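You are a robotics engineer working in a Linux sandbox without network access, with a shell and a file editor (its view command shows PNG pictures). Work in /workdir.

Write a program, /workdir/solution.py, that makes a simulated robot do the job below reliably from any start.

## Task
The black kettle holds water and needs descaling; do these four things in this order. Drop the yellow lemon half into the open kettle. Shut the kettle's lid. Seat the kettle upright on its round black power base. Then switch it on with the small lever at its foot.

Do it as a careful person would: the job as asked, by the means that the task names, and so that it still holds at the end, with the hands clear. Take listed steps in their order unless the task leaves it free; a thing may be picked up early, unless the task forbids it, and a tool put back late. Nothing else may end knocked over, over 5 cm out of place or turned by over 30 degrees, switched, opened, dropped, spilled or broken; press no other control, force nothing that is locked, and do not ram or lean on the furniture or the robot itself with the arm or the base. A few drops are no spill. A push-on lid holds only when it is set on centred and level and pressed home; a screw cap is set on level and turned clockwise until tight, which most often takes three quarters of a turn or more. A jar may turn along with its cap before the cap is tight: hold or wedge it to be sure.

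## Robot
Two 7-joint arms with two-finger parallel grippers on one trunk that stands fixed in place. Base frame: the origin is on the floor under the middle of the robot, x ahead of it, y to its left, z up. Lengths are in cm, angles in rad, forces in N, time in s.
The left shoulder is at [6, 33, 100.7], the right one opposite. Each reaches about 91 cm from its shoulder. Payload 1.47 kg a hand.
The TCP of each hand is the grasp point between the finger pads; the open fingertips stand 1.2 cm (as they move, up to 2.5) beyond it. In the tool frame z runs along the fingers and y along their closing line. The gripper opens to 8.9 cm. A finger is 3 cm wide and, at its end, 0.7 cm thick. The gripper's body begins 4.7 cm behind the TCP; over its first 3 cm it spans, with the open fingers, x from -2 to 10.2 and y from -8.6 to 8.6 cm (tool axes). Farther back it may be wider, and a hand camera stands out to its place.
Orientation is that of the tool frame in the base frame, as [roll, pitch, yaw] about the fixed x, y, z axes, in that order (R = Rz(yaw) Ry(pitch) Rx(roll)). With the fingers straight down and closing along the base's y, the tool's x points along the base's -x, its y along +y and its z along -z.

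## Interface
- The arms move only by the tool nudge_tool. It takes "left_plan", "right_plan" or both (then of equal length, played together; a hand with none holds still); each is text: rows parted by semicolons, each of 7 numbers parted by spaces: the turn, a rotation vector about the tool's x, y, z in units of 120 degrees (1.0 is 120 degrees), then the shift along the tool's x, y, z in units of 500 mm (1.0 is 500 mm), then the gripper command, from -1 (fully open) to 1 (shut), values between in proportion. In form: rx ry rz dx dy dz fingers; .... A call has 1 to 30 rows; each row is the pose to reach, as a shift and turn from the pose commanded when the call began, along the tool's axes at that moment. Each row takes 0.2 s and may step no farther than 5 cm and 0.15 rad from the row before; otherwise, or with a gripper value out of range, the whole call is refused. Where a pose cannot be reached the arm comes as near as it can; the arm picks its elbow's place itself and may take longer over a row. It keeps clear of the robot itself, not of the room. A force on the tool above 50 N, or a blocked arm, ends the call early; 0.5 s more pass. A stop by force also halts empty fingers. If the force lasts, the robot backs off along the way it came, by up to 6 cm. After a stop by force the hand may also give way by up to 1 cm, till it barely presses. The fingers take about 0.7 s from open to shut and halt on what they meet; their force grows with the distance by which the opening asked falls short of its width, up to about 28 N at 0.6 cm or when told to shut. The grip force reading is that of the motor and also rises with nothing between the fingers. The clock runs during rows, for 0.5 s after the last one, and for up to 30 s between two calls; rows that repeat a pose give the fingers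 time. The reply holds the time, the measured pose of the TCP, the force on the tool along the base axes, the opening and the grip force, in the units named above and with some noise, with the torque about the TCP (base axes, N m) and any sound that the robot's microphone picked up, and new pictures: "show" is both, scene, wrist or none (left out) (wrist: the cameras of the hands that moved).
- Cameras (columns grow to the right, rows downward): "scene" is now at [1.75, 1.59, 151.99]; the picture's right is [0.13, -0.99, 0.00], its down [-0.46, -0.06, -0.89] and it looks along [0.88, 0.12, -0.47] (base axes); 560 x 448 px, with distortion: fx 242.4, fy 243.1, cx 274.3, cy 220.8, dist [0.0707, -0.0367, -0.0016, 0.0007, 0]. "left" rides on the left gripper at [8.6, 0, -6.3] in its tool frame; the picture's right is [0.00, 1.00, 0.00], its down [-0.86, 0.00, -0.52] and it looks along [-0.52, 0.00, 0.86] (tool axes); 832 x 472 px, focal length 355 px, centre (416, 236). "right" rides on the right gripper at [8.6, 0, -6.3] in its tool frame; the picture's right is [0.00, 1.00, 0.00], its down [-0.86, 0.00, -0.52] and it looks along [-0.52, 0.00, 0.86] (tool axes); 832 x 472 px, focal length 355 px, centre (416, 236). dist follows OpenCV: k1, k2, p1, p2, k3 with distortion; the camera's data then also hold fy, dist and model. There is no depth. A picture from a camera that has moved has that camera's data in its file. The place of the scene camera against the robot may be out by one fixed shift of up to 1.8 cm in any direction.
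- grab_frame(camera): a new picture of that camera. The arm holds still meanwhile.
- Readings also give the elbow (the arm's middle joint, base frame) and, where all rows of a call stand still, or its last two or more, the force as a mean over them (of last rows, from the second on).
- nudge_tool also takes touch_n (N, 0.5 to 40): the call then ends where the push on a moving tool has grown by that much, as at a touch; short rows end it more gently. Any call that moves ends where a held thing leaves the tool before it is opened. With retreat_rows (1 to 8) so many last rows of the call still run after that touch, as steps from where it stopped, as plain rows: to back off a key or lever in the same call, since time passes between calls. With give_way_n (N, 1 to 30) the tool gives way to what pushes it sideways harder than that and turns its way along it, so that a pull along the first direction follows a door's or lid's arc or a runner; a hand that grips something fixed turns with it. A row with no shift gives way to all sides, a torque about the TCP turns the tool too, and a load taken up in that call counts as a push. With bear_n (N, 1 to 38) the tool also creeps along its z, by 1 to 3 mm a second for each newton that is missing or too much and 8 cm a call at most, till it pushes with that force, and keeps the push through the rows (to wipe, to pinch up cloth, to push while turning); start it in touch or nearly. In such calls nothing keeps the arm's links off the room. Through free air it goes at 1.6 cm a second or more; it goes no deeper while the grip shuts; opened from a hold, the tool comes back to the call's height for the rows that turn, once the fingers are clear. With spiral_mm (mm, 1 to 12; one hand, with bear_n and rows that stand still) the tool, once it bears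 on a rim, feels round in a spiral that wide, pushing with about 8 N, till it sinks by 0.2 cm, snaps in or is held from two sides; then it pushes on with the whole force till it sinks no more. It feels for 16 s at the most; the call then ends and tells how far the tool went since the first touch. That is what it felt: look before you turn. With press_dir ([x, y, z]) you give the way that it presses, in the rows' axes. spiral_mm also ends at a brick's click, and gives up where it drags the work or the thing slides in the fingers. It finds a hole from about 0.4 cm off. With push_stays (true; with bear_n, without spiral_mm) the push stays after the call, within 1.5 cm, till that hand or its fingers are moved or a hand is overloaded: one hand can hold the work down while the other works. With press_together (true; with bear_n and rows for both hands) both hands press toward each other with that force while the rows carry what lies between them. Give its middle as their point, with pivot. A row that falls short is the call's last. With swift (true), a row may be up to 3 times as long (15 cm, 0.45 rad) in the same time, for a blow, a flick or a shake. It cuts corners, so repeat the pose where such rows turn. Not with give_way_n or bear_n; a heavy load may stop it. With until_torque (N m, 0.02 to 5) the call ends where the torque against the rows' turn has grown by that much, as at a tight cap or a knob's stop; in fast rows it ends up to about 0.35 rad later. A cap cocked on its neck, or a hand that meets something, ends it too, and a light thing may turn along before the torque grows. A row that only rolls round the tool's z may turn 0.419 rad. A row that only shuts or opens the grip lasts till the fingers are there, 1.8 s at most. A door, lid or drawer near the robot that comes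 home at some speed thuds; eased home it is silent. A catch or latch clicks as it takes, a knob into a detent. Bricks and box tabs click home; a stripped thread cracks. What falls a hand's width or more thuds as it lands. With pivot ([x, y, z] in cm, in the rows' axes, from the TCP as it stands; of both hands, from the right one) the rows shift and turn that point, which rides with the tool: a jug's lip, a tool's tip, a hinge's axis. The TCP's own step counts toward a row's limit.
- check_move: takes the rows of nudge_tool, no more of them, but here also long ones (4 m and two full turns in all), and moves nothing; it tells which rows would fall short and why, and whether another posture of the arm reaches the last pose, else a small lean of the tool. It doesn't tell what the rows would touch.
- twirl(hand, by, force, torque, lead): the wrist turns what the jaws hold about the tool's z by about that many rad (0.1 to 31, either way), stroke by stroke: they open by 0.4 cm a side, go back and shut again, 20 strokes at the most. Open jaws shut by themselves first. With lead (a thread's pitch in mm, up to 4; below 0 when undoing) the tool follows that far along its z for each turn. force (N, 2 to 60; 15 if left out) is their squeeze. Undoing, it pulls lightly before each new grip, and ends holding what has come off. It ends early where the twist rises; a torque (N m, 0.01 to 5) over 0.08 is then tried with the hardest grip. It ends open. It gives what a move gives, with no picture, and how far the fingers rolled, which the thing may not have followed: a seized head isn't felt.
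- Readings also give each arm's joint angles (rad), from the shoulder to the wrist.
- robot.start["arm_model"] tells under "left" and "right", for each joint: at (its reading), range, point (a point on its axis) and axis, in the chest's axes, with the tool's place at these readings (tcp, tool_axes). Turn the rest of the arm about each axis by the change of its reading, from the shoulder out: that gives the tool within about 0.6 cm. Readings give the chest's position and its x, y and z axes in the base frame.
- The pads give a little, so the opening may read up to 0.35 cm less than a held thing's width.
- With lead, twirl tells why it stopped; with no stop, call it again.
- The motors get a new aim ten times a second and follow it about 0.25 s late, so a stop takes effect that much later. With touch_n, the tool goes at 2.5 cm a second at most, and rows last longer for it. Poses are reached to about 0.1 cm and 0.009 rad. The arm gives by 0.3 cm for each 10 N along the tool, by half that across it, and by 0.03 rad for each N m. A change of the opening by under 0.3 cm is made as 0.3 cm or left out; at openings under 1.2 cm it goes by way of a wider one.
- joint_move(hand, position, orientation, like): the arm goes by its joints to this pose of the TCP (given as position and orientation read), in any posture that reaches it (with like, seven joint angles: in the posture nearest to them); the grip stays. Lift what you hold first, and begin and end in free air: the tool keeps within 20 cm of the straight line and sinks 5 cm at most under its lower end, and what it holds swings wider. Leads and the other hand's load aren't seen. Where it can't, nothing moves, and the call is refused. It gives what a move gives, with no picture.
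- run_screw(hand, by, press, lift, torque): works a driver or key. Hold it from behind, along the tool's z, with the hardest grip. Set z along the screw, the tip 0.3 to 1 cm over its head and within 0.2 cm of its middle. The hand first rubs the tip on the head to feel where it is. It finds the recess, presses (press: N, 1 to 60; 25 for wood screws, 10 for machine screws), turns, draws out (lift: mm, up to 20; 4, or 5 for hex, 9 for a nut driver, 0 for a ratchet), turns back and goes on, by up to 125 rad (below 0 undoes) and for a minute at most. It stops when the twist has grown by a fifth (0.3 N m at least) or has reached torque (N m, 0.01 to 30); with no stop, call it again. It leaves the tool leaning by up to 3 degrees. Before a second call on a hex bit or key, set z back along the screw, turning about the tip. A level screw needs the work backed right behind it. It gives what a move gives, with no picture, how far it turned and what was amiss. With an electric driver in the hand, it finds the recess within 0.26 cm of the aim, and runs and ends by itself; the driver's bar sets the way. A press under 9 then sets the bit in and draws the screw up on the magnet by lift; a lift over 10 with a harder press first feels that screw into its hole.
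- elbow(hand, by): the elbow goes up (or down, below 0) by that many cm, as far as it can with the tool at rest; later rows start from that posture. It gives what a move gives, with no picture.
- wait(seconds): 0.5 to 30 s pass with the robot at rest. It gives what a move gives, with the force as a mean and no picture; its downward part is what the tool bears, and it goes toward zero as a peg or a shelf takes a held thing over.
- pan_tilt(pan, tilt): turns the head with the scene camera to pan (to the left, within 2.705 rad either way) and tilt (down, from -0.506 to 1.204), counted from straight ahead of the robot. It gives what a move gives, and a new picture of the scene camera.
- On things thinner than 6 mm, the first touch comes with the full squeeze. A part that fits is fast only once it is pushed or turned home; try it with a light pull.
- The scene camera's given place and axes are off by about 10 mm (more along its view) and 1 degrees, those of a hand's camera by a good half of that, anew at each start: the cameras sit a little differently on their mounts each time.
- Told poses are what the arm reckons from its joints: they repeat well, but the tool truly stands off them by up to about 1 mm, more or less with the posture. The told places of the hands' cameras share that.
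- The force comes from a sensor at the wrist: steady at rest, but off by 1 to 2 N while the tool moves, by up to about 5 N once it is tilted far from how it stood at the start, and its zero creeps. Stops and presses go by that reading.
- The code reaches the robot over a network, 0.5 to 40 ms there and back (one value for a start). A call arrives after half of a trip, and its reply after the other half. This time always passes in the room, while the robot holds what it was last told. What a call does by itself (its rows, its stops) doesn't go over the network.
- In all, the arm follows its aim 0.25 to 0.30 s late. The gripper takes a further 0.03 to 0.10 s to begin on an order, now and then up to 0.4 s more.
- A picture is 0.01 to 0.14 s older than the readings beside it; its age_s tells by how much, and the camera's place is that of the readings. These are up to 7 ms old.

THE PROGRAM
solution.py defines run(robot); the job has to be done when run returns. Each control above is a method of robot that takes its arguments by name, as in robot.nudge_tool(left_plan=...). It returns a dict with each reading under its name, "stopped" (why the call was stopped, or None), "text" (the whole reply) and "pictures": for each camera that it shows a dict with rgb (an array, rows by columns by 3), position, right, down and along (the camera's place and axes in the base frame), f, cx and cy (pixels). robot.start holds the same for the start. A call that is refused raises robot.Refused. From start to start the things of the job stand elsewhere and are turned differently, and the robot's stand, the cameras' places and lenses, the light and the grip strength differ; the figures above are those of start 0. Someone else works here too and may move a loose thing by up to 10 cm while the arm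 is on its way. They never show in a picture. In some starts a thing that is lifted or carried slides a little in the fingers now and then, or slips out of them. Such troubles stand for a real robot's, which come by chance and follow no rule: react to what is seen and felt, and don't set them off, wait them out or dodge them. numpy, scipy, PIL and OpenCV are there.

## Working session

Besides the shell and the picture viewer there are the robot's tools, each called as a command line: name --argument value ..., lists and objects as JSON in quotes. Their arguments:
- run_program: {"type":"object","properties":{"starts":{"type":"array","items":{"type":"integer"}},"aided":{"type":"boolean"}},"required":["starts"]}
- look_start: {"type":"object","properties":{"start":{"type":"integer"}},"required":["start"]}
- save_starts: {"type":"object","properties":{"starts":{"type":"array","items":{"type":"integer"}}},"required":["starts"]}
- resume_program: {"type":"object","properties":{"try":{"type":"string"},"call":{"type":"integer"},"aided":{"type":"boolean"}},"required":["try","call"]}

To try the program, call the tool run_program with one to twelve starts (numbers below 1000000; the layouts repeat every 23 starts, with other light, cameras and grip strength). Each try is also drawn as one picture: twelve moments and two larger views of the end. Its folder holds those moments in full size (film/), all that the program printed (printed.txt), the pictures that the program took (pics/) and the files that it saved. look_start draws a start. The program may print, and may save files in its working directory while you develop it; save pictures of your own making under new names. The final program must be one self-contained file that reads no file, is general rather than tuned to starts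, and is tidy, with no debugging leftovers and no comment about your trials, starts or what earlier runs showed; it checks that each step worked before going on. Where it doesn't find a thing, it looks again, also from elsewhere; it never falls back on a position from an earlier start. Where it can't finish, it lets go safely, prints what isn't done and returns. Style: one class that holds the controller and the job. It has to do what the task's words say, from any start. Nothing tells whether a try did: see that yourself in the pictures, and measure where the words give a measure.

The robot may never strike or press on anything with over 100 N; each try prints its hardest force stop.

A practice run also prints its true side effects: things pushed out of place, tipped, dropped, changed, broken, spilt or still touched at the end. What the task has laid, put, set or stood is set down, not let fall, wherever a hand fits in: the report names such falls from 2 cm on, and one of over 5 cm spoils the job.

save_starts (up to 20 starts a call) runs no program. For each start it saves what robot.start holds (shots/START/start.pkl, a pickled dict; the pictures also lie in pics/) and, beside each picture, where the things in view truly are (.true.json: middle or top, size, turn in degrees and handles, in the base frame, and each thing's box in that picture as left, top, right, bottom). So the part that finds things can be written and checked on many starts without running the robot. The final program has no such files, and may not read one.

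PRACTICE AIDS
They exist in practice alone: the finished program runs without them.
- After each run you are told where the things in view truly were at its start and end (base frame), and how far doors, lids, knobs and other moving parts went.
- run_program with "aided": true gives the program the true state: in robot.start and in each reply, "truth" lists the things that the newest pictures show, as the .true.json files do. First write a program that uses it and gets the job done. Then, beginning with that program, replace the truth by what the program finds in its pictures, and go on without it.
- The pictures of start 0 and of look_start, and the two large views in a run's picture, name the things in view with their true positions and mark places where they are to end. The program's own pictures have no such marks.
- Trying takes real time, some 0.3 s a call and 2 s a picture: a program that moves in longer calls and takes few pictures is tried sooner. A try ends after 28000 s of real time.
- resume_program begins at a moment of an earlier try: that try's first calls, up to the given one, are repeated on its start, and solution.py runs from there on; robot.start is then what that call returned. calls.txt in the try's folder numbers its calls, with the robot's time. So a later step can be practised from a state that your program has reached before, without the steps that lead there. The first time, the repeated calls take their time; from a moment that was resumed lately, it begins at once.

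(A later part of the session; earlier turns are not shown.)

```bash
cd /workdir && cat src/c_things.py src/d_see.py
```

```text
# The things, each as convex parts in its own frame.
COUNTER_TOP = 91.0
ON_COUNTER = np.array([0, 0, COUNTER_TOP, 0, 0, 0])
COUNTER_DEPTH = 62.0
SINK_BEGINS = 76.0
HINGE = np.array([6.25, 0.0, 19.9])
LID_OPEN = math.radians(82)
HANDLE_LINE = [(6.5, 17.9), (9.9, 17.9), (11.5, 17.25), (12.17, 15.65), (12.6, 6.9), (11.95, 5.3),
               (10.35, 4.35), (7.5, 3.6)]
LEVER_ANGLE = math.radians(-60)
LEVER = rot_z(LEVER_ANGLE) @ [11.3, 0.0, 2.6]
SEAT_HEIGHT = 1.65
KETTLE_WEIGHT = 14.0
# Nearer than this to the middle of its base, a kettle stands at least partly on it.
ON_BASE = 16.5


def kettle_parts(lid_angle):
    joints = [ball((x, 0, z), 1.06) for x, z in HANDLE_LINE]
    lid = lathe([(5.6, -0.6), (5.8, 0.05), (4.05, 0.65)], centre=(-6.15, 0))
    lid[:, 0] = np.maximum(lid[:, 0], -10.0)
    knob = ball((-7.4, 0, 2.2), (1.2, 1.2, 0.6))
    return [lathe([(7.6, 0), (7.85, 0.6), (7.75, 2), (6.95, 10), (5.85, 19.3)]),
            np.vstack([box([-7.9], [-0.5, 0.5], [19.5]), box([-5.5], [-2.5, 2.5], [19.3]),
                       [-6.5, 0, 16.7]]),
            box([9.7, 12.55], [-1.23, 1.23], [2.1, 2.35]) @ rot_z(LEVER_ANGLE).T,
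            *(np.vstack(pair) for pair in zip(joints, joints[1:])),
            *(part @ rot_y(lid_angle).T + HINGE for part in (lid, knob))]


KETTLE_PARTS = {"open": kettle_parts(LID_OPEN), "shut": kettle_parts(0.0)}
PARTS = {"base": [lathe([(8.85, 0), (8.95, 1.2), (8.87, 2.3)])],
         "lemon": [lathe([(2.65, 0), (2.7, 1.2), (2.27, 2.4), (1.5, 3.4), (0.3, 4.35)], count=24)],
         "counter": [box([0, COUNTER_DEPTH], [0, 100], [0])]}
COLOUR = {"kettle": "black", "base": "black", "counter": "black", "lemon": "yellow",
          "sponge": "green", "bottle": "red"}
# Radius at the foot, radius at the top and height of each thing's bulk.
BULK = {"kettle": (7.8, 5.9, 19.3), "base": (8.9, 8.9, 2.3), "lemon": (2.8, 2.0, 3.4),
        "sponge": (4.2, 4.2, 3.2), "bottle": (2.8, 2.6, 18.0)}

# How much of a thing's outline has to lie on edges for it to count as seen.
SEEN = {"kettle": 0.6, "base": 0.55, "lemon": 0.35, "counter": 0.3}
# How much each thing's outline counts for placing the cameras.
TELLING = {"kettle": 0.5, "base": 0.1, "lemon": 0.5, "counter": 0.1}

# What to keep clear of, as upright cylinders (x, y, radius, bottom, top) in the owner's frame.
FITTINGS = {"sponge": (11.8, 63, 6, 0, 3.5), "glass": (37, 60, 4, 0, 15.5),
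            "bottle": (50, 60, 5, 0, 26), "plug": (61, 19.8, 2.7, 11, 19.5),
            "tap": (47, 100, 14, 0, 38), "wall": (COUNTER_DEPTH + 3000, 30, 3000, -91, 200)}
KETTLE_POSTS = [(0, 0, 7.8, 0, 5), (0, 0, 7.3, 0, 11), (0, 0, 6.7, 0, 15), (0, 0, 6.1, 0, 19.6),
                (-6.3, 0, 1.7, 17, 19.6), (7.8, 0, 1.2, 2.5, 19), (10, 0, 1.2, 3, 19),
                (12.4, 0, 1.2, 4.5, 18), (LEVER[0], LEVER[1], 1.6, 1, 2.6)]
LID_POSTS = {"shut": [(0, 0, 5.8, 19, 20.6), (-1.2, 0, 1.3, 19, 22.8)],
             "open": [(5.2, y, 1.0, 19.6, 29.8) for y in np.linspace(-5, 5, 8)]
             + [(7.0, 0, 1.1, 26.2, 28.8)]}
POSTS = {"counter": list(FITTINGS.values()), "base": [(0, 0, 9.0, 0, 2.3)],
         "lemon": [(0, 0, 2.8, 0, 4.3)]}
UNSEEN = (1032, 0, 1000, 0, COUNTER_TOP + 30)
TRUNK = [(-3, 0, 13, 0, 160), (6, 33, 8, 0, 110), (6, -33, 8, 0, 110)]
# Balls (x, y, z, radius) that fill a kettle that is carried.
KETTLE_BALLS = np.vstack([np.c_[lathe([(6.9, 1.0)], count=12), np.ones(12)],
                          [(0, 0, 8, 6.5), (0, 0, 15, 5.8), (12.3, 0, 7, 1.4), (12.3, 0, 16, 1.4),
                           (LEVER[0], LEVER[1], 2.6, 1.5), (5.5, 0, 25, 3)]])


# The cameras sit a little off their told poses; these offsets are estimated along with the things.
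CAMERAS = ("scene", "left", "right")
MOUNT_PLAY = np.r_[[0.8, 0.8, 1.5] + [0.011] * 3, ([0.4, 0.4, 0.9] + [0.007] * 3) * 2]
MOUNT_TRUST = np.diag(MOUNT_PLAY ** -2)
# How far a pose may stray from its guess in a fit.
STANDING = np.diag([4, 4, 0.03, 0.3, 0.001, 0.001])
ADRIFT = np.diag([4, 4, 2, 0.3, 0.1, 0.1])
# The outline of an open finger's tip as its own camera sees it, in the tool's frame.
FINGERTIP = np.array([(1.46, 5.17, -0.3), (1.46, 5.17, 1.16), (1.46, 4.6, 1.16),
                      (1.2, 4.43, 1.16), (-1.46, 4.43, 1.16), (-1.46, 4.43, -1.8)])
Fit = namedtuple("Fit", "pose support trust pull")


def prepared(picture):
    """A picture with one channel for each colour; a thing is higher in its own than around it."""
    red, green, blue = cv2.split(cv2.GaussianBlur(picture["rgb"].astype(np.float32), (0, 0), 0.9))
    total = red + green + blue + 45
    view = dict(picture, axes=np.c_[picture["right"], picture["down"], picture["along"]])
    view["black"] = -np.log(total)
    yellow = np.minimum(red, green) - blue - np.abs(red - green) / 2
    view["yellow"] = 3 * np.maximum(yellow, 0) / total
    view["green"] = 5 * np.maximum(green - np.maximum(red, blue), 0) / total
    view["red"] = 2 * np.maximum(red - 1.3 * np.maximum(green, blue), 0) / total
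    return view


def project(view, mount, points):
    """Pixels of base-frame points, for a camera that is off its told pose by mount."""
    seen = ((points - view["position"]) @ view["axes"] - mount[:3]) @ rot(mount[3:])
    depth = np.maximum(seen[..., 2], 1.0)
    x, y = seen[..., 0] / depth, seen[..., 1] / depth
    if "dist" in view:
        k1, k2, p1, p2, k3 = view["dist"][:5]
        r = np.minimum(x * x + y * y, 2.2)
        radial = 1 + r * (k1 + r * (k2 + r * k3))
        x, y = (x * radial + 2 * p1 * x * y + p2 * (r + 2 * x * x),
                y * radial + 2 * p2 * x * y + p1 * (r + 2 * y * y))
    return np.stack([view["cx"] + view["f"] * x, view["cy"] + view.get("fy", view["f"]) * y], -1)


def sample(image, pixels, outside=0.0):
    return ndimage.map_coordinates(image, [pixels[..., 1], pixels[..., 0]], order=1, cval=outside)


def paint(mask, pixels, value=1.0):
    hull = cv2.convexHull(np.round(np.clip(pixels, -5000, 5000)).astype(np.int32))
    cv2.fillConvexPoly(mask, hull, value)


def pixels_per_cm(view, point):
    return view["f"] / max((point - view["position"]) @ view["axes"][:, 2], 5.0)


def outline(view, mount, pose, parts, hidden):
    """Visible points on the outline of convex parts, in their own frame, with outward normals."""
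    covered = hidden.copy()
    spacing = np.clip(0.6 * pixels_per_cm(view, pose[:3]), 3.0, 5.0)
    points, pixels, normals = [], [], []
    for part in parts:
        flat = np.clip(project(view, mount, placed(pose, part)), -5000, 5000)
        paint(covered, flat)
        ring = cv2.convexHull(flat.astype(np.float32), returnPoints=False)[:, 0]
        ring = np.r_[ring, ring[0]]
        sides = np.diff(flat[ring], axis=0)
        ends = np.cumsum(np.linalg.norm(sides, axis=1) + 1e-9)
        places = np.arange(0, ends[-1], spacing)
        side = np.searchsorted(ends, places)
        share = ((ends[side] - places) / (np.linalg.norm(sides[side], axis=1) + 1e-9))[:, None]
        points.append(part[ring[side]] * share + part[ring[side + 1]] * (1 - share))
        pixels.append(flat[ring[side]] * share + flat[ring[side + 1]] * (1 - share))
        normals.append(unit(sides[side, ::-1] * [1, -1]))
    points, pixels, normals = np.vstack(points), np.vstack(pixels), np.vstack(normals)
    visible = (sample(covered, pixels + 2.5 * normals, 1.0) + sample(hidden, pixels, 1.0)) == 0
    return points[visible], normals[visible]


def edge(image, pixels, normals):
    """How steeply the image falls along the normals, where it does not change across them."""
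    across = normals[..., ::-1] * [1, -1]
    fall = sample(image, pixels - normals) - sample(image, pixels + normals)
    skew = sample(image, pixels - across) - sample(image, pixels + across)
    fall = fall * fall ** 2 / (fall ** 2 + 4 * skew ** 2 + 1e-9)
    return np.maximum(fall, -0.5 * fall)


def sureness(fall):
    return fall ** 2 / (fall ** 2 + 0.07 ** 2)


def nearest_edges(image, pixels, normals, reach):
    """Offset along each normal to its best edge within reach (pixels), and how sure that is."""
    steps = np.linspace(-reach, reach, int(4 * reach) + 1)
    fall = edge(image, pixels[:, None] + steps[:, None] * normals[:, None], normals[:, None])
    middle = fall[:, 1:-1]
    peaks = (middle >= fall[:, :-2]) & (middle >= fall[:, 2:])
    score = peaks * np.sqrt(middle) * np.exp(-(steps[1:-1] / reach) ** 2)
    best = score.argmax(1) + 1
    before, peak, after = (fall[np.arange(len(best)), best + k] for k in (-1, 0, 1))
    nudge = np.clip((after - before) / (4 * peak - 2 * before - 2 * after + 1e-9), -0.5, 0.5)
    return steps[best] + nudge * (steps[1] - steps[0]), sureness(peak) * (score.max(1) > 0)


def best_shift(image, pixels, normals, reach):
    """The shift in the picture, within reach (pixels), that lays most of an outline on edges."""
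    thin = slice(None, None, 1 + len(pixels) // 90)
    steps = np.linspace(-reach, reach, 2 * min(int(reach / 1.4) + 1, 18) + 1)
    shifts = np.stack(np.meshgrid(steps, steps), -1).reshape(-1, 1, 2)
    score = sureness(edge(image, pixels[thin] + shifts, normals[thin])).mean(1)
    score *= 1 - 0.15 * (shifts[:, 0] ** 2).sum(1) / reach ** 2
    return shifts[score.argmax(), 0], score.max()


def camera_offset(view, point, axes):
    """How sure a hand's camera is of its open fingertips, and the shift of it that suits them."""
    corners = np.stack([FINGERTIP, FINGERTIP[::-1] * [1, -1, 1]])
    counts = np.array([[7, 4, 0, 10, 8], [8, 10, 0, 4, 7]])
    own = np.vstack([np.linspace(a, b, 2 * count + 1)[1::2] for finger, row in zip(corners, counts)
                     for a, b, count in zip(finger, finger[1:], row)])
    sides = np.repeat(np.diff(corners, axis=1).reshape(-1, 3), counts.ravel(), 0)
    found = []
    for depth in np.linspace(-2.2, 2.2, 23):
        pixels, beside = (project(view, np.r_[0, 0, depth, 0, 0, 0], point + each @ axes.T)
                          for each in (own, own + 0.01 * sides))
        normals = unit(beside - pixels)[:, ::-1] * [-1, 1]
        shift, score = best_shift(view["black"], pixels, normals, 38)
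        distance = (point - view["position"]) @ view["axes"][:, 2] - depth
        found.append((score, *-shift * distance / view["f"], depth))
    return max(found)[0], np.array(max(found)[1:])


def pinched(lever):
    """How far a held thing may stray: it swings about the fingers, and slides mainly downward."""
    swings = np.eye(3)[[2, 0, 1]]
    play = np.diag([0.25, 0.25, 0.8, 0.05, 0.05, 0.05])
    play[:3, 3:] = 0.05 * np.cross(swings, lever).T
    return play


def differ(name, pose, other):
    """Whether two poses of a thing are farther apart than pictures err."""
    turned = name == "kettle" and abs(wrap(pose[3] - other[3])) > 0.15
    return turned or np.linalg.norm(pose[:2] - other[:2]) > 2.5


def slopes(function, values, step=1e-3):
    here = function(values)
    return np.stack([(function(values + d) - here) / step for d in step * np.eye(len(values))], -1)
```

```bash
cd /workdir && cat src/dd_routes.py src/f_job_plan.py
```

```text
# A route is a row of tool poses for one piece of the job: a gate that is clear of everything, an
# entry close to the thing, the pose in touch with it, and what follows. Its free choices come from
# draws between 0 and 1, so that many variants can be built and rated at once.
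Stop = namedtuple("Stop", "point axes gap touch", defaults=[False])
Route = namedtuple("Route", "thing stops cost path", defaults=[None])
Plan = namedtuple("Plan", "cost hand builder draw joints")
Hold = namedtuple("Hold", "hand offset axes")
CHOICES = 8
FORBIDDEN = 100.0
LEMON_WIDTH = 5.3
LEMON_GRIP = 4.8
LEMON_FREE = 7.5
CARRY_HEIGHT = 4.2
PLOUGH_HEIGHT = 2.55
SLIDE_HEIGHT = 1.1
YAWS = np.linspace(-np.pi, np.pi, 24, endpoint=False)


def spread(draws, *ranges):
    return [low + (high - low) * draws[:, k] for k, (low, high) in enumerate(ranges)]


def vectors(x, y, z):
    return np.stack(np.broadcast_arrays(x, y, z), -1)


def shortfall(value, least, plenty):
    """A cost that is 0 with plenty and 1 at the least, and forbids anything less."""
    share = np.maximum(plenty - value, 0) / (plenty - least)
    return np.where(share > 1, FORBIDDEN + 3 * share, share ** 2)


def inside_counter(scene, points):
    """How far points lie inside the edges of the free counter top."""
    x, y, _ = np.moveaxis((points - scene["counter"][:3]) @ axes_of(scene["counter"]), -1, 0)
    return np.minimum(np.minimum(x, y), SINK_BEGINS - y)


def take_route(scene, hand, draws):
    """Takes the lemon by its sides and raises it."""
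    lemon = scene["lemon"][:3]
    swing, pitch, rise, back, short = spread(
        draws, (-1.7, 1.7), (0.2, 1.5), (8, 20), (0, 16), (0, 1.2))
    azimuth = bearing(lemon - SHOULDER[hand]) + swing
    axes = aim(azimuth, pitch)
    ahead = rot_z(azimuth)[..., 0]
    height = 0.35 + 1.5 * np.cos(pitch) + 2.15 * np.sin(pitch)
    grasp = lemon + height[:, None] * UP - (short * np.cos(pitch))[:, None] * ahead
    raised = grasp + rise[:, None] * UP - back[:, None] * ahead
    stops = [Stop(grasp - 13 * axes[..., 2] + 6 * UP, axes, OPEN),
             Stop(grasp - 7 * axes[..., 2], axes, OPEN), Stop(grasp, axes, OPEN, True),
             Stop(grasp + 2 * UP, axes, LEMON_WIDTH, True), Stop(raised, axes, LEMON_WIDTH)]
    off_counter = np.maximum(5 - inside_counter(scene, raised), 0)
    return Route("lemon", stops, (pitch - 0.9) ** 2 + short + 0.2 * off_counter)


def drop_route(scene, hand, draws):
    """Holds the lemon over the kettle's mouth, as low as the open lid lets it."""
    kettle = scene["kettle"]
    swing, pitch, back, extra = spread(draws, (-2.0, 2.0), (0.1, 1.5), (0, 8), (-4, 10))
    extra = np.maximum(extra, 0)
    axes = aim(bearing(kettle[:3] - SHOULDER[hand]) + swing, pitch)
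    lowest = placed(kettle, vectors(-0.8, 0, 21.6 + 2.0 * np.sin(pitch) + 0.5 * np.cos(pitch)))
    stops = [Stop(lowest + 14 * UP - back[:, None] * axes[..., 2], axes, LEMON_WIDTH),
             Stop(lowest + (6 + 0.6 * extra[:, None]) * UP, axes, LEMON_FREE),
             Stop(lowest + extra[:, None] * UP, axes, LEMON_FREE)]
    return Route("kettle", stops, (pitch - 0.85) ** 2 + 0.5 * extra)


def lid_route(scene, hand, draws):
    """Tips the lid over with the shut fingers, from behind."""
    kettle = scene["kettle"]
    swing, pitch, side = spread(draws, (-1.8, 1.8), (0.15, 1.4), (-3.8, 3.8))
    axes = aim(bearing(kettle[:3] - SHOULDER[hand]) + swing, pitch)
    behind, ahead = (placed(kettle, vectors(x, side, 27.6)) - 1.8 * axes[..., 2] for x in (11, 2))
    stops = [Stop(behind - 5 * axes[..., 2] + 8 * UP, axes, 0.0), Stop(behind, axes, 0.0),
             Stop(ahead, axes, 0.0, True), Stop(ahead + 8 * UP, axes, 0.0)]
    # The fingers should point at the lid's back or along it, not reach over its edge.
    over = np.maximum(axes[..., 2] @ axes_of(kettle)[:, 0], 0)
    return Route("kettle", stops, 0.1 * side ** 2 + 4 * over ** 2)


def lever_route(scene, hand, draws):
    """Presses the lever with the lowest corner of the shut fingers."""
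    kettle = scene["kettle"]
    swing, pitch = spread(draws, (-1.7, 1.7), (0.35, 1.3))
    lever = placed(kettle, LEVER)
    axes = aim(bearing(lever - SHOULDER[hand]) + swing, pitch)
    touch = lever - 2.5 * axes[..., 2] + 1.4 * axes[..., 0]
    outward = rot_z(kettle[3] + LEVER_ANGLE)[:, 0]
    stops = [Stop(touch - 9 * axes[..., 2] + 5 * UP + 3 * outward, axes, 0.0),
             Stop(touch + 2.5 * UP, axes, 0.0), Stop(touch - 0.6 * UP, axes, 0.0, True)]
    return Route("kettle", stops, (pitch - 0.7) ** 2)


def handle_hold(side, share, _):
    """The handle lies aslant between the fingers, which jams it against the kettle's weight."""
    axes = aim(side * np.pi / 2, 0.05 + 0.35 * share, side * 0.6)
    return [12.45, 0, 12] + 0.6 * axes[..., 2], axes, 7.4


def rim_hold(side, share, place):
    """The rim of the open kettle is pinched, to slide it over the counter."""
    angle = np.sign(place) * (1.1 + np.abs(place))
    axes = aim(angle + side * np.pi / 2, 0.7 + 0.85 * share)
    return rot_z(angle) @ [5.75, 0, 18.6], axes, 3.5


def kettle_route(scene, draws, hold, waypoints, cost):
    """Lifts the kettle, takes it through waypoints (place, height, turn), lets go and backs out."""
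    kettle = scene["kettle"]
    side, share, place = spread(draws, (-1, 1), (0, 1), (-1, 1))
    point, axes, gap = hold(np.where(side < 0, -1, 1), share, place)

    def stop(origin, frame, back=0):
        held, tool = origin + (frame @ point[..., None])[..., 0], frame @ axes
        return Stop(held - back * tool[..., 2], tool, gap, not back)

    each = np.zeros(len(draws))
    path = [(vectors(at[..., 0], at[..., 1], COUNTER_TOP + height + each), kettle[3] + turn + each)
            for at, height, turn in [(kettle, waypoints[0][1], 0), *waypoints]]
    goal, now, then = path[-1][0], axes_of(kettle), rot_z(path[-1][1])
    stops = [stop(kettle[:3] + 7 * UP, now, 12), stop(kettle[:3], now, 7), stop(kettle[:3], now),
             *(stop(origin, rot_z(yaw)) for origin, yaw in path),
             stop(goal, then, 7), stop(goal + 7 * UP, then, 12)]
    return Route("kettle", stops, cost, path)


def seat_route(lever_costs, heading, scene, hand, draws):
    """Carries the kettle onto its base, turned so that the lever can be reached.

    Given a heading, it comes in that way just over the rim, to plough the cord out of the dish.
    """
    kettle, base = scene["kettle"], scene["base"]
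    turn, swing = spread(draws[:, 3:], (-2.6, 2.6), (-0.6, 0.6))
    cost = np.interp(kettle[3] + turn, YAWS, lever_costs, period=2 * np.pi) + 0.2 * np.abs(turn)
    if heading is None:
        share = max(1 - 18 / np.linalg.norm(base[:2] - kettle[:2]), 0)
        waypoints = [(kettle + share * (base - kettle), CARRY_HEIGHT, share * turn),
                     (base, CARRY_HEIGHT, turn)]
    else:
        entry = base[:3] - 13 * rot_z(heading + swing)[..., 0]
        waypoints = [(entry, CARRY_HEIGHT, turn), (entry, PLOUGH_HEIGHT, turn),
                     ((entry + base[:3]) / 2, PLOUGH_HEIGHT, turn), (base, PLOUGH_HEIGHT, turn)]
        cost = cost + 3 * swing ** 2
    return kettle_route(scene, draws, handle_hold, waypoints + [(base, SEAT_HEIGHT, turn)], cost)


def shift_route(hold, scene, hand, draws):
    """Moves the kettle on the counter to where both hands reach it and its handle is handy."""
    kettle = scene["kettle"]
    turn, x, y = spread(draws[:, 3:], (-2.6, 2.6), (-22, 10), (-20, 20))
    goal = vectors(kettle[0] + x, kettle[1] + y, COUNTER_TOP)
    cost = (awkwardness(scene, goal, kettle[3] + turn) + 0.04 * np.hypot(x, y)
            + 3 * (hold is rim_hold) + 2 * shortfall(inside_counter(scene, goal), 7.5, 10)
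            + 2 * shortfall(np.linalg.norm(goal - scene["base"][:3], axis=1), 19, 23))
    height = kettle[2] - COUNTER_TOP + SLIDE_HEIGHT
    return kettle_route(scene, draws, hold, [(goal, height, turn), (goal, 0.0, turn)], cost)


def awkwardness(scene, place, yaw):
    """How badly a kettle stands for the hand that is nearest to the base."""
    base = scene["base"][:3]
    carrier, other = sorted(SHOULDER.values(), key=lambda at: np.linalg.norm(base - at))
    near, far = (np.linalg.norm(place - at, axis=-1) for at in (carrier, other))
    return (5 * np.abs(wrap(yaw - bearing(carrier - place) - 1.0))
            + 0.3 * np.maximum(np.abs(near - 62) - 6, 0) + 0.3 * np.maximum(far - 76, 0))


def steps_of(stops):
    """Tool poses, gaps and touch marks in small steps along stops, and the step of each stop."""
    steps, marks = [stops[0]], [0]
    for a, b in zip(stops, stops[1:]):
        turn = rotvec(np.swapaxes(a.axes, 1, 2) @ b.axes)
        length = np.linalg.norm(b.point - a.point, axis=1) / 5 + np.linalg.norm(turn, axis=1) / 0.3
        count = int(np.clip(length.max(), 1, 14)) + 1
        for share in np.arange(1, count + 1) / count:
            steps.append(Stop(a.point + share * (b.point - a.point), a.axes @ rot(share * turn),
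                              b.gap, b.touch or a.touch and share < 1))
        marks.append(len(steps) - 1)
    points, axes, gaps, touch = zip(*steps)
    return np.stack(points, 1), np.stack(axes, 1), np.array(gaps), np.array(touch), marks


    # ---------------------------------------------------------------- planning

    def rooms(self, hand, balls, frames, other_joints=REST):
        """Each ball's distance to each thing, to the counter top and to the rest of the robot."""
        other = arm_balls(OTHER[hand], other_joints, OPEN)[1::2]
        robot = TRUNK + [(x, y, r + 2, z - r - 2, z + r + 2) for x, y, z, r in other]
        rooms = {"robot": clear_of(balls, robot),
                 "top": balls[..., 2] - balls[..., 3] - COUNTER_TOP}
        if not {"kettle", "counter"} <= set(self.poses):
            rooms["unseen"] = clear_of(balls, [UNSEEN])
        for name, (origin, axes) in frames.items():
            own = sized((balls[..., :3] - origin[..., None, :]) @ axes, balls[..., 3:])
            rooms[name] = clear_of(own, POSTS.get(name) or KETTLE_POSTS + LID_POSTS[self.lid])
        return rooms

    def hand_cost(self, hand, route, scene):
        """Rates the variants of a route by what the hand and its load meet on the way."""
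        points, axes, gaps, touch, marks = steps_of(route.stops)
        frames = frames_of(scene)
        cost = route.cost + 2 * shortfall(-stretch(hand, points, axes).max(1), -64.3, -52)
        if route.path:
            held = np.clip(np.arange(len(gaps)), marks[2], marks[-3])
            turn = axes[:, held] @ np.swapaxes(axes[:, marks[2], None], 2, 3)
            offset = frames["kettle"][0] - points[:, marks[2], None]
            origin = points[:, held] + (turn @ offset[..., None])[..., 0]
            frames["kettle"] = origin, turn @ frames["kettle"][1]
            lifted = (each[:, marks[3]:marks[-4] + 1] for each in frames["kettle"])
            cost = cost + self.load_cost(hand, scene, *lifted)
        for name, room in self.rooms(hand, hand_balls(points, axes, gaps), frames).items():
            if name in ("top", route.thing):
                room[:, touch, :10] = 99
            cost = cost + 2 * shortfall(room.min((1, 2)), 0.2, 2.5)
        return cost, points, axes, frames

    def load_cost(self, hand, scene, origins, axes):
        """Rates the way of a carried kettle; it may stay as close to things as it begins."""
        centres = origins[..., None, :] + KETTLE_BALLS[:, :3] @ np.swapaxes(axes, -1, -2)
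        others = frames_of({name: pose for name, pose in scene.items() if name != "kettle"})
        rooms = self.rooms(hand, sized(centres, KETTLE_BALLS[:, 3:]), others)
        cost = 0.3 * np.maximum(6 - inside_counter(scene, origins).min(1), 0)
        for name in set(rooms) - {"top"}:
            room = rooms[name].min(2)
            cost = cost + 2 * shortfall(room.min(1) + np.maximum(0.8 - room[:, 0], 0), 0.2, 1.4)
        return cost

    def arm_cost(self, hand, joints, points, axes, frames):
        """Rates postures to begin routes from by how the arm fares along them."""
        path, miss = [joints], 0
        for k in range(1, points.shape[1]):
            joints, off = track(hand, joints, points[:, k], axes[:, k])
            path.append(joints)
            miss = np.maximum(miss, off)
        path = np.stack(path, 1)
        cost = (shortfall(np.minimum(path - LOWEST, HIGHEST - path).min((1, 2)), 0.12, 0.5)
                + shortfall(path[..., 3].min(1), 0.6, 1.3)
                + shortfall(path[..., 1].min(1), -0.95, -0.6)
                + shortfall(-np.abs(np.diff(path, axis=1)).max((1, 2)), -0.55, -0.2)
                + shortfall(-miss, -0.2, -0.1) + 0.12 * np.linalg.norm(path[:, 0] - REST, axis=1))
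        balls = arm_balls(hand, path, OPEN)[..., :len(ARM_BALLS), :]
        for room in self.rooms(hand, balls, frames).values():
            cost = cost + 2 * shortfall(room.min((1, 2)), 1.0, 5.0)
        return cost

    def plan(self, builder, hand):
        """The best variant of a route for a hand; it cannot be done if its cost is FORBIDDEN."""
        best = Plan(np.inf, hand, builder, None, None)
        draws = self.random.random((500, CHOICES))
        for scatter in (0.15, 0.08, 0.04, 0.02, 0.0):
            route = builder(self.poses, hand, draws)
            cost, points, axes, frames = self.hand_cost(hand, route, self.poses)
            order = np.argsort(cost + 8 * scatter * self.random.random(len(cost)))[:20]
            starts = [(k, joints) for k in order if cost[k] < FORBIDDEN
                      for joints in self.openings(hand, points[k, 0], axes[k, 0])]
            if starts:
                own, joints = map(np.array, zip(*starts))
                if route.path:
                    frames["kettle"] = [each[own] for each in frames["kettle"]]
                total = cost[own] + self.arm_cost(hand, joints, points[own], axes[own], frames)
                first = total.argmin()
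                if total[first] < best.cost:
                    best = Plan(total[first], hand, builder, draws[own[first], None], joints[first])
                order = list(dict.fromkeys(own[np.argsort(total)]))
            parents = draws[self.random.choice(order[:6], 160)]
            draws = np.clip(parents + self.random.normal(0, scatter, parents.shape), 0, 1)
            if best.cost >= FORBIDDEN:
                draws = np.vstack([draws, self.random.random((300, CHOICES))])
        return best

    def openings(self, hand, point, axes):
        """A few postures that reach a gate with the elbow up and not leaning far back."""
        found = postures(hand, point, axes)
        found = found[(found[:, 1] > -0.8) & (found[:, 1] < 1.75) & (np.abs(found[:, 0]) < 2.2)]
        return self.random.permutation(found)[:16]

    def best_plan(self, *builders):
        return min((self.plan(builder, hand) for builder in builders for hand in HANDS),
                   key=lambda plan: plan.cost)

    def seating_plan(self, heading=None):
        """The best way to seat the kettle, with regard to the press on its lever that follows."""
        costs, draws = [], self.random.random((80, CHOICES))
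        seat = self.poses["base"][:3] + SEAT_HEIGHT * UP
        for yaw in YAWS:
            scene = dict(self.poses, kettle=np.r_[seat, yaw, 0, 0])
            costs.append(min(self.hand_cost(hand, lever_route(scene, hand, draws), scene)[0].min()
                             for hand in HANDS))
        costs = np.where(np.array(costs) < FORBIDDEN, costs, 10 * FORBIDDEN)
        return self.best_plan(partial(seat_route, costs, heading))

    def legs(self, hand, goal):
        """Postures a short leg apart on the clearest of many ways to a goal, each by one corner."""
        start, other = self.joints(hand), self.joints(OTHER[hand])
        middle = (start + goal) / 2
        reach, rise = self.random.random((2, 200, 1))
        detours = rise * (RAISED - middle) + self.random.normal(0, 0.4, (200, 7))
        corners = np.clip(middle + reach ** 2 * detours, LOWEST + 0.2, HIGHEST - 0.2)
        corners[:, [1, 3]] = np.maximum(corners[:, [1, 3]], [-0.7, 0.7])
        shares = np.linspace(0, 1, 13)[:, None]
        ways = np.concatenate([start + shares * (corners[:, None] - start),
                               corners[:, None] + shares[1:] * (goal - corners[:, None])], 1)
        balls = arm_balls(hand, ways, self.gap(hand))
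        rooms = self.rooms(hand, balls, frames_of(self.poses), other)
        room = np.min([each.min(2) for each in rooms.values()], 0)
        cost = (np.linalg.norm(np.diff(ways, axis=1), axis=2).sum(1)
                + 8 * (np.maximum(1 - room / 7, 0) ** 2).mean(1)
                + 20 * np.maximum(2 - room.min(1), 0))
        if hand == self.lemon_hand():
            inside = inside_counter(self.poses, balls[..., len(ARM_BALLS), :3])
            cost += 0.2 * np.maximum(3 - inside, 0).mean(1)
        best = cost.argmin()
        if room[best].min() < min(room[best, 0], 1.0) - 0.5:
            return []
        legs = []
        for a, b in ((start, corners[best]), (corners[best], goal)):
            count = math.ceil(np.abs(b - a).max() / 0.65 + 1e-6)
            legs += [a + (b - a) * k / count for k in range(1, count + 1)]
        return legs
```

```bash
cd /workdir && cat src/e_job_see.py; cat dev/debug.py dev/faults.py; cat dev/ed.py
```

```text
    # ---------------------------------------------------------------- seeing

    def snap(self, camera):
        """A new picture, with a mask of where the robot itself is in it."""
        view = prepared(self.call("grab_frame", camera=camera)["pictures"][camera])
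        view["mount"] = 6 * CAMERAS.index(camera) + np.arange(6)
        view["robot"] = np.zeros(view["black"].shape, np.float32)
        circle = lathe([(1.0, 0.0)], count=12)[:, :2]
        for hand in HANDS:
            for *centre, radius in arm_balls(hand, self.joints(hand), self.gap(hand)):
                ray = np.array(centre) - view["position"]
                if ray @ view["axes"][:, 2] > radius + 1:
                    side = unit(np.cross(ray, view["axes"][:, 1]))
                    rim = centre + (1.1 * radius + 0.4) * circle @ [side, unit(np.cross(ray, side))]
                    paint(view["robot"], self.pixels(view, rim))
        return view

    def pixels(self, view, points):
        return project(view, self.mounts[view["mount"]], points)

    def parts(self, name):
        return KETTLE_PARTS[self.lid] if name == "kettle" else PARTS[name]

    def hidden(self, view, name):
        """Where the robot or another black thing hides a thing or blends with it."""
        mask = view["robot"].copy()
        for other in ("kettle", "base"):
            if other != name and other in self.poses and (other, name) != ("base", "lemon"):
                for part in self.parts(other):
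                    paint(mask, self.pixels(view, placed(self.poses[other], part)))
        return mask

    def sweep(self, name, views):
        """The places on the counter where a thing's bulk stands out most from what is round it."""
        foot, head, height = BULK[name]
        places = np.stack(np.meshgrid(np.arange(25, 130, 1.25), np.arange(-55, 75, 1.25),
                                      [COUNTER_TOP]), -1)
        near = np.linspace(-1.3, 1.3, 7)
        up = np.linspace(0.1, 0.9, 1 + int(height / 4))
        angles = np.r_[near, near + np.pi, 0 * up + np.pi / 2, 0 * up - np.pi / 2]
        shares = np.r_[0 * near, 0 * near + 1, up, up]
        score = 0
        for view in views:
            toward = view["position"] - places
            around = np.arctan2(toward[..., 1], toward[..., 0]) + angles
            outward = np.stack([np.cos(around), np.sin(around), 0 * around], -1)
            rim = (places + outward * (foot + (head - foot) * shares)[:, None]
                   + (height * shares)[:, None] * UP)
            inner, outer = (self.pixels(view, rim + outward * way) for way in (-1.3, 1.5))
            image, hidden = view[COLOUR[name]], self.hidden(view, name)
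            clear = sample(hidden, inner, 1.0) + sample(hidden, outer, 1.0) == 0
            contrast = np.tanh((sample(image, inner) - sample(image, outer)) / 0.3)
            score = score + (clear * contrast).sum(-1) / (clear.sum(-1) + 0.3 * len(angles))
        peaks = (score == ndimage.maximum_filter(score, 7)) & (score > 0.45)
        return [np.r_[place, 0, 0, 0] for place in places[peaks, 0][np.argsort(-score[peaks])[:3]]]

    def headings(self, pose, views):
        """The two turns of a kettle at this place that suit the pictures best."""
        yaws = np.linspace(-np.pi, np.pi, 24, endpoint=False)
        score = np.zeros(len(yaws))
        for view in views:
            hidden = self.hidden(view, "kettle")
            for k, yaw in enumerate(yaws):
                turned = np.r_[pose[:3], yaw, 0, 0]
                points, normals = outline(view, self.mounts[view["mount"]], turned,
                                          self.parts("kettle"), hidden)
                if len(points) > 10:
                    reach = 2.2 * pixels_per_cm(view, pose[:3])
                    pixels = self.pixels(view, placed(turned, points))
                    score[k] += best_shift(view["black"], pixels, normals, reach)[1]
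        score *= (score >= np.roll(score, 1)) & (score >= np.roll(score, -1))
        return [np.r_[pose[:3], yaw, 0, 0] for yaw in yaws[np.argsort(-score)[:2]]]

    def fit(self, parts, colour, views, masks, pose, play):
        """Draws a thing's outline onto the edges of all views, and the cameras' mounts with it."""
        start = np.r_[self.mounts, pose]
        guess = start.copy()
        prior = block_diag(self.mount_trust, np.linalg.inv(play @ play.T))
        for search, reach in ((3.0, 4), (1.2, 4), (0, 5), (0, 4), (0, 3), (0, 2)):
            trust, pull, votes = prior.copy(), prior @ (start - guess), []
            for view, hidden in zip(views, masks):
                own = np.r_[view["mount"], -6:0]
                points, normals = outline(view, guess[own[:6]], guess[-6:], parts, hidden)
                if len(points) < 8:
                    continue

                def shown(values):
                    return project(view, values[:6], placed(values[6:], points))

                image, pixels = view[colour], shown(guess[own])
                scale = min(pixels_per_cm(view, placed(guess[-6:], points.mean(0))), 10.0)
                shift = np.zeros(2)
                if search:
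                    shift = best_shift(image, pixels, normals, search * scale)[0]
                offsets, sure = nearest_edges(image, pixels + shift, normals, reach)
                noise = max(0.7, 0.1 * scale)
                sure = sure / (1 + (offsets / (2 * noise)) ** 4)
                votes.append(sure)
                weights = 0.2 * sure * sure.mean() ** 2 / noise ** 2
                slope = (slopes(shown, guess[own]) * normals[..., None]).sum(1)
                trust[np.ix_(own, own)] += slope.T @ (slope * weights[:, None])
                pull[own] += slope.T @ (weights * (offsets + normals @ shift))
            guess += np.linalg.solve(trust, pull)
        supports = sorted((sure.sum() / (len(sure) + 4) for sure in votes), reverse=True) + [0, 0]
        trust = np.linalg.inv(np.linalg.inv(trust)[:-6, :-6])
        return Fit(guess[-6:], 0.7 * supports[0] + 0.3 * supports[1], trust - self.mount_trust,
                   trust @ guess[:-6] - self.mount_trust @ self.mounts)

    def adopt(self, sight, trust, pull):
        """Keeps what a sight tells of the cameras' mounts, in place of an earlier one like it."""
        self.sights[sight] = trust, pull
        trusts, pulls = zip(*self.sights.values())
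        self.mount_trust = MOUNT_TRUST + sum(trusts)
        self.mounts = np.linalg.solve(self.mount_trust, sum(pulls))

    def calibrate(self, hand, view):
        """Places a hand's camera by the clearest sight of its own open fingertips."""
        point, axes = self.tool(hand)
        score, offset = camera_offset(view, point, axes)
        if score > self.fingers_seen[hand]:
            self.fingers_seen[hand] = score
            slope = np.zeros((3, len(self.mounts)))
            tip = (point - view["position"]) @ view["axes"]
            slope[:, view["mount"]] = np.c_[np.eye(3), np.cross(np.eye(3), tip).T]
            weighted = slope.T / (np.array([0.07, 0.07, 0.15]) * (1 if score > 0.53 else 3)) ** 2
            self.adopt(hand, weighted @ slope, weighted @ offset)

    def guesses(self, name):
        """Poses to begin a fit from, when a thing is not where it was last seen."""
        views = self.views
        if name == "counter":
            own = np.array([FITTINGS[mark][:2] + (0,) for mark in ("sponge", "bottle")])
            poses = []
            for sponge, bottle in product(self.sweep("sponge", views), self.sweep("bottle", views)):
                if abs(np.linalg.norm(bottle - sponge) - np.linalg.norm(own[1] - own[0])) < 5:
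                    yaw = bearing(bottle - sponge) - bearing(own[1] - own[0])
                    corner = (sponge + bottle)[:3] / 2 - rot_z(yaw) @ own.mean(0)
                    poses.append(np.r_[corner, yaw, 0, 0])
            return poses
        places = self.sweep(name, views)
        if name == "kettle":
            return [pose for place in places[:2] for pose in self.headings(place, views)]
        return places

    def find(self, name):
        """Updates a thing's pose from the last pictures; tells whether they show it."""
        last, held, fits = self.poses.get(name), name == "kettle" and self.hold, []
        if name == "base" and self.hold and self.apart("kettle", "base") < 14:
            return False
        fit = partial(self.fit, self.parts(name), COLOUR[name], self.views,
                      [self.hidden(view, name) for view in self.views])
        if held:
            fits.append(fit(last, pinched(last[:3] - self.tool(self.hold.hand)[0])))
        elif name == "kettle" and self.apart("kettle", "base") < ON_BASE:
            fits.append(fit(last, ADRIFT))
        elif last is not None:
            fits.append(fit(last * [1, 1, 0, 1, 0, 0] + ON_COUNTER, STANDING))
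        if not fits or fits[0].support < 0.68 and not held:
            fits += [fit(pose, STANDING) for pose in self.guesses(name)]

        def merit(each):
            return each.support + 0.08 * (last is not None and not differ(name, each.pose, last))

        best = max(fits, key=merit, default=None)
        if not best or merit(best) < SEEN[name]:
            return False
        self.poses[name] = best.pose
        vantage = np.round([view["position"] / 6 for view in self.views]).astype(int).tobytes()
        self.adopt((name, vantage), TELLING[name] * best.trust, TELLING[name] * best.pull)
        return True

    def apart(self, one, other):
        if one in self.poses and other in self.poses:
            return np.linalg.norm(self.poses[one][:2] - self.poses[other][:2])
        return np.inf

    def lid_standing(self):
        """How well the last pictures show an open lid above the kettle, from 0 to 1."""
        pose, votes = self.poses["kettle"], [np.zeros(5)]
        for view in self.views:
            points, normals = outline(view, self.mounts[view["mount"]], pose, KETTLE_PARTS["open"],
                                      view["robot"])
            high = points[:, 2] > 23.5
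            pixels = self.pixels(view, placed(pose, points[high]))
            votes.append(nearest_edges(view["black"], pixels, normals[high], 2)[1])
        return np.concatenate(votes).mean()

    def look(self, *names):
        """Takes a picture with each camera and places the things anew; returns those not seen."""
        self.views = [self.snap(camera) for camera in CAMERAS]
        for hand, view in zip(HANDS, self.views[1:]):
            if self.gap(hand) > OPEN - 0.15 and self.fingers_seen[hand] < 0.62:
                self.calibrate(hand, view)
        if self.hold:
            self.follow_hand()
        known = set(self.poses)
        wanted = [name for name in SEEN if name in names or name in known - {"counter"}]
        # A thing seen for the first time corrects the cameras' mounts, so all are fitted again.
        for _ in range(2):
            missing = [name for name in wanted if not self.find(name) and name in names]
            if set(self.poses) == known:
                break
        if self.hold:
            self.note_hold(self.hold.hand)
        return missing

    def note_hold(self, hand):
        """Notes how the kettle sits in a hand."""
        (point, axes), kettle = self.tool(hand), self.poses["kettle"]
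        self.hold = Hold(hand, (kettle[:3] - point) @ axes, axes.T @ axes_of(kettle))

    def follow_hand(self):
        point, axes = self.tool(self.hold.hand)
        self.poses["kettle"] = pose_of(point + axes @ self.hold.offset, axes @ self.hold.axes)

    def survey(self, *names):
        """Looks with the arms out of the way, from several places if need be; tells what lacks."""
        for posture, pan in VANTAGES:
            for hand in HANDS:
                self.travel(hand, posture)
                if hand != self.lemon_hand():
                    self.grip(hand, OPEN)
            self.call("pan_tilt", pan=pan, tilt=0.65)
            missing = self.look(*names)
            if "kettle" in names and "kettle" not in missing:
                self.lid = "open" if self.lid_standing() > 0.35 else "shut"
            names = missing
            if not names:
                break
        return names

    def lemon_shows_inside(self):
        """Whether the last pictures show a yellow spot through the kettle's mouth."""
        mouth = placed(self.poses["kettle"], lathe([(5.0, 19.3)]))
        for view in self.views:
            mask = np.zeros_like(view["robot"])
            paint(mask, self.pixels(view, mouth))
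            blur = 0.4 * pixels_per_cm(view, self.poses["kettle"][:3])
            red, green, blue = cv2.GaussianBlur(np.float32(view["rgb"]), (0, 0), blur)[mask > 0].T
            yellow = (np.minimum(red, green) - blue) / (red + green + blue + 8)
            if len(yellow) > 50 and yellow.max() - np.median(yellow) > 0.12:
                return True
        return False

    def lamp_glow(self):
        """By how much the lever's brightest spot outshines a ring round it in the last pictures."""
        steps = np.linspace(-0.9, 0.9, 13)
        spots = placed(self.poses["kettle"], box(steps, steps, [-0.4, -0.9]) + LEVER)
        rings = spots[:, None] + lathe([(0.95, 0)], count=10)
        glow = 0.0
        for view in self.views:
            blue = cv2.GaussianBlur(view["rgb"][..., 2].astype(np.float32), (0, 0), 0.7)
            around = np.sort(sample(blue, self.pixels(view, rings), 255.0))[:, -3]
            glow = max(glow, (sample(blue, self.pixels(view, spots)) - around).max())
        return glow



import pickle, time
np.set_printoptions(precision=2, suppress=True, linewidth=170)
import sys, builtins
OUT = sys.stdout
def print(*a, **k):
    if not str(a[0]).startswith('Next'): builtins.print(*a, **k)
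    if 'file' not in k and OUT is not sys.stdout: builtins.print('>>>>>>>>>', *a, file=OUT, flush=True)
class Debug(Descaler):
    truth = None
    def __init__(s, robot):
        super().__init__(robot); s.truth = {}; s.log = []; s.calls = []; s.n = 0; s.t0=time.process_time()
    def say(s, *a): print('%3d %5.0f' % (s.n, s.state['clock']), *a, file=OUT, flush=True)
    def call(s, control, **k):
        s.n += 1
        try: r = super().call(control, **k)
        except Setback as e: s.say('REFUSED', str(e)[:150]); raise
        for t in r.get('truth') or []: s.truth.setdefault(t['name'], {}).update(t)
        for l in r['text'].splitlines():
            if l.startswith('heard'): s.say(l)
        s.calls.append((s.n, control, {a: b for a, b in k.items() if 'plan' not in a}, {a: b for a, b in s.state.items() if a not in ('pictures', 'arm_model')}))
        if r['stopped']: s.say('STOP', r['stopped'][:90], s.state['left_ft_force'], s.state['right_ft_force'])
        return r
    def true(s, n):
        T = s.truth
        if n == 'kettle' and n in T:
            k = T[n]; y = math.radians(k['yaw']); return np.array([k['centre'][0]-3.17*math.cos(y), k['centre'][1]-3.17*math.sin(y), k['centre'][2]-9.8, y, 0, 0])
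        if n == 'base' and 'kettle base' in T: b = T['kettle base']; return np.array([*(b.get('top') or b['centre'])[:2], 91, 0, 0, 0])
        if n == 'lemon' and 'lemon half' in T: b = T['lemon half']; return np.array([*b['centre'][:2], b['foot_top_z'][0], 0, 0, 0])
    def fit(s, *a):
        f = super().fit(*a); s.sup.append(round(float(f.support), 2)); return f
    sup = []
    def look(s, *names):
        before = dict(poses={k: v.copy() for k, v in s.poses.items()}, mounts=s.mounts.copy(), mount_trust=s.mount_trust.copy(), lid=s.lid, hold=s.hold and tuple(s.hold))
        s.line = ''; r = super().look(*names); s.say('look', s.line)
        s.log.append(dict(n=s.n, names=names, before=before, truth=pickle.loads(pickle.dumps(s.truth)), state={k: v for k, v in s.state.items() if k not in ('pictures', 'text', 'arm_model')},
                          pics=[{k: v for k, v in w.items() if k not in ('black', 'yellow', 'green', 'red', 'robot')} for w in s.views]))
        return r
    line = ''
    def find(s, n):
        s.sup = []; ok = super().find(n); s.line += f' {n[0].upper()}' + '/'.join('%d' % (100*v) for v in s.sup[:1] + sorted(s.sup[1:])[-1:])
        if not ok: s.line += 'MISS'
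        elif s.true(n) is not None:
            d = s.poses[n] - s.true(n); s.line += '(%.1f %.1f' % (d[0], d[1])
            if n == 'kettle': s.line += ' z%.1f y%.0f t%.1f/%d' % (d[2], np.degrees(wrap(d[3])), np.degrees(np.hypot(*s.poses[n][4:])), s.truth[n]['tilt'])
            s.line += ')'
        else: s.line += str(s.poses[n][:4])
        return ok
    def approach(s, plan):
        b = plan.builder; name = b.__name__ if hasattr(b, '__name__') else b.func.__name__ + getattr(b.args[0], '__name__', '') + str(b.args[1:])
        s.say('== approach', name, plan.hand, '%.1f' % plan.cost, plan.draw[0, :6] if plan.draw is not None else '')
        return super().approach(plan)
    def grip(s, hand, gap):
        a = s.asked[hand]; super().grip(hand, gap)
        if gap < a and s.gap(hand) > gap + .1: s.say('grip', gap, s.gap(hand), s.state[hand + '_ft_force'], s.state[hand + '_moment'])
    def lid_standing(s):
        v = super().lid_standing(); s.say('lid %.2f' % v); return v
    def lemon_shows_inside(s):
        v = super().lemon_shows_inside(); s.say('inside', v); return v
    def lamp_glow(s):
        v = super().lamp_glow(); s.say('lamp %.0f' % v); return v
    def run(s):
        try: super().run()
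        finally:
            s.say('end cpu %.0f' % (time.process_time()-s.t0)); pickle.dump(s.log, open('log.pkl', 'wb')); pickle.dump(s.calls, open('calls.pkl', 'wb'))
def run(robot):
    global OUT; OUT = open('trace.txt', 'w')
    Debug(robot).run()


# development only: provoke the recovery paths by letting the kettle slide in mid move
class Faulty(Debug):
    count = 0
    def rows(s, hand, turns, shifts, **options):
        if s.hold and s.lid == 'shut' and len(turns) > 5 and np.linalg.norm(shifts[-1]) > 6:
            s.count += 1
            if s.count == s.when:
                fingers = np.ones(len(turns)); k = s.luck.integers(1, max(2, len(turns) // 2)); n = s.luck.integers(2, 6)
                fingers[k:k + n] = 1 - 2 * s.luck.uniform(5.3, 6.8) / OPEN
                s.say('#### fault', fingers)
                table = np.c_[turns / (2 * np.pi / 3), shifts / 50, fingers]
                text = "; ".join(" ".join(f"{value:.5f}" for value in row) for row in table)
                return s.call("nudge_tool", **{hand + "_plan": text}, **options)["stopped"]
        return super().rows(hand, turns, shifts, **options)
def run(robot):
    global OUT; OUT = open('trace.txt', 'w')
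    job = Faulty(robot); job.luck = np.random.default_rng(int(1000 * abs(robot.start['left_position'][2]))); job.when = job.luck.integers(1, 3)
    job.run()
def sub(f,a,b):
    f='/workdir/'+f; s=open(f).read(); assert s.count(a)==1,(f,a,s.count(a)); open(f,'w').write(s.replace(a,b))
def cut(f,a,b,new):
    f='/workdir/'+f; s=open(f).read(); i=s.index(a); j=s.index(b,i) if b else len(s); open(f,'w').write(s[:i]+new+s[j:])
A,B,C,D,R,K,S,P,G=('src/'+f+'.py' for f in 'a_head b_arm c_things d_see dd_routes e0_job_core e_job_see f_job_plan g_job_steps'.split())
```

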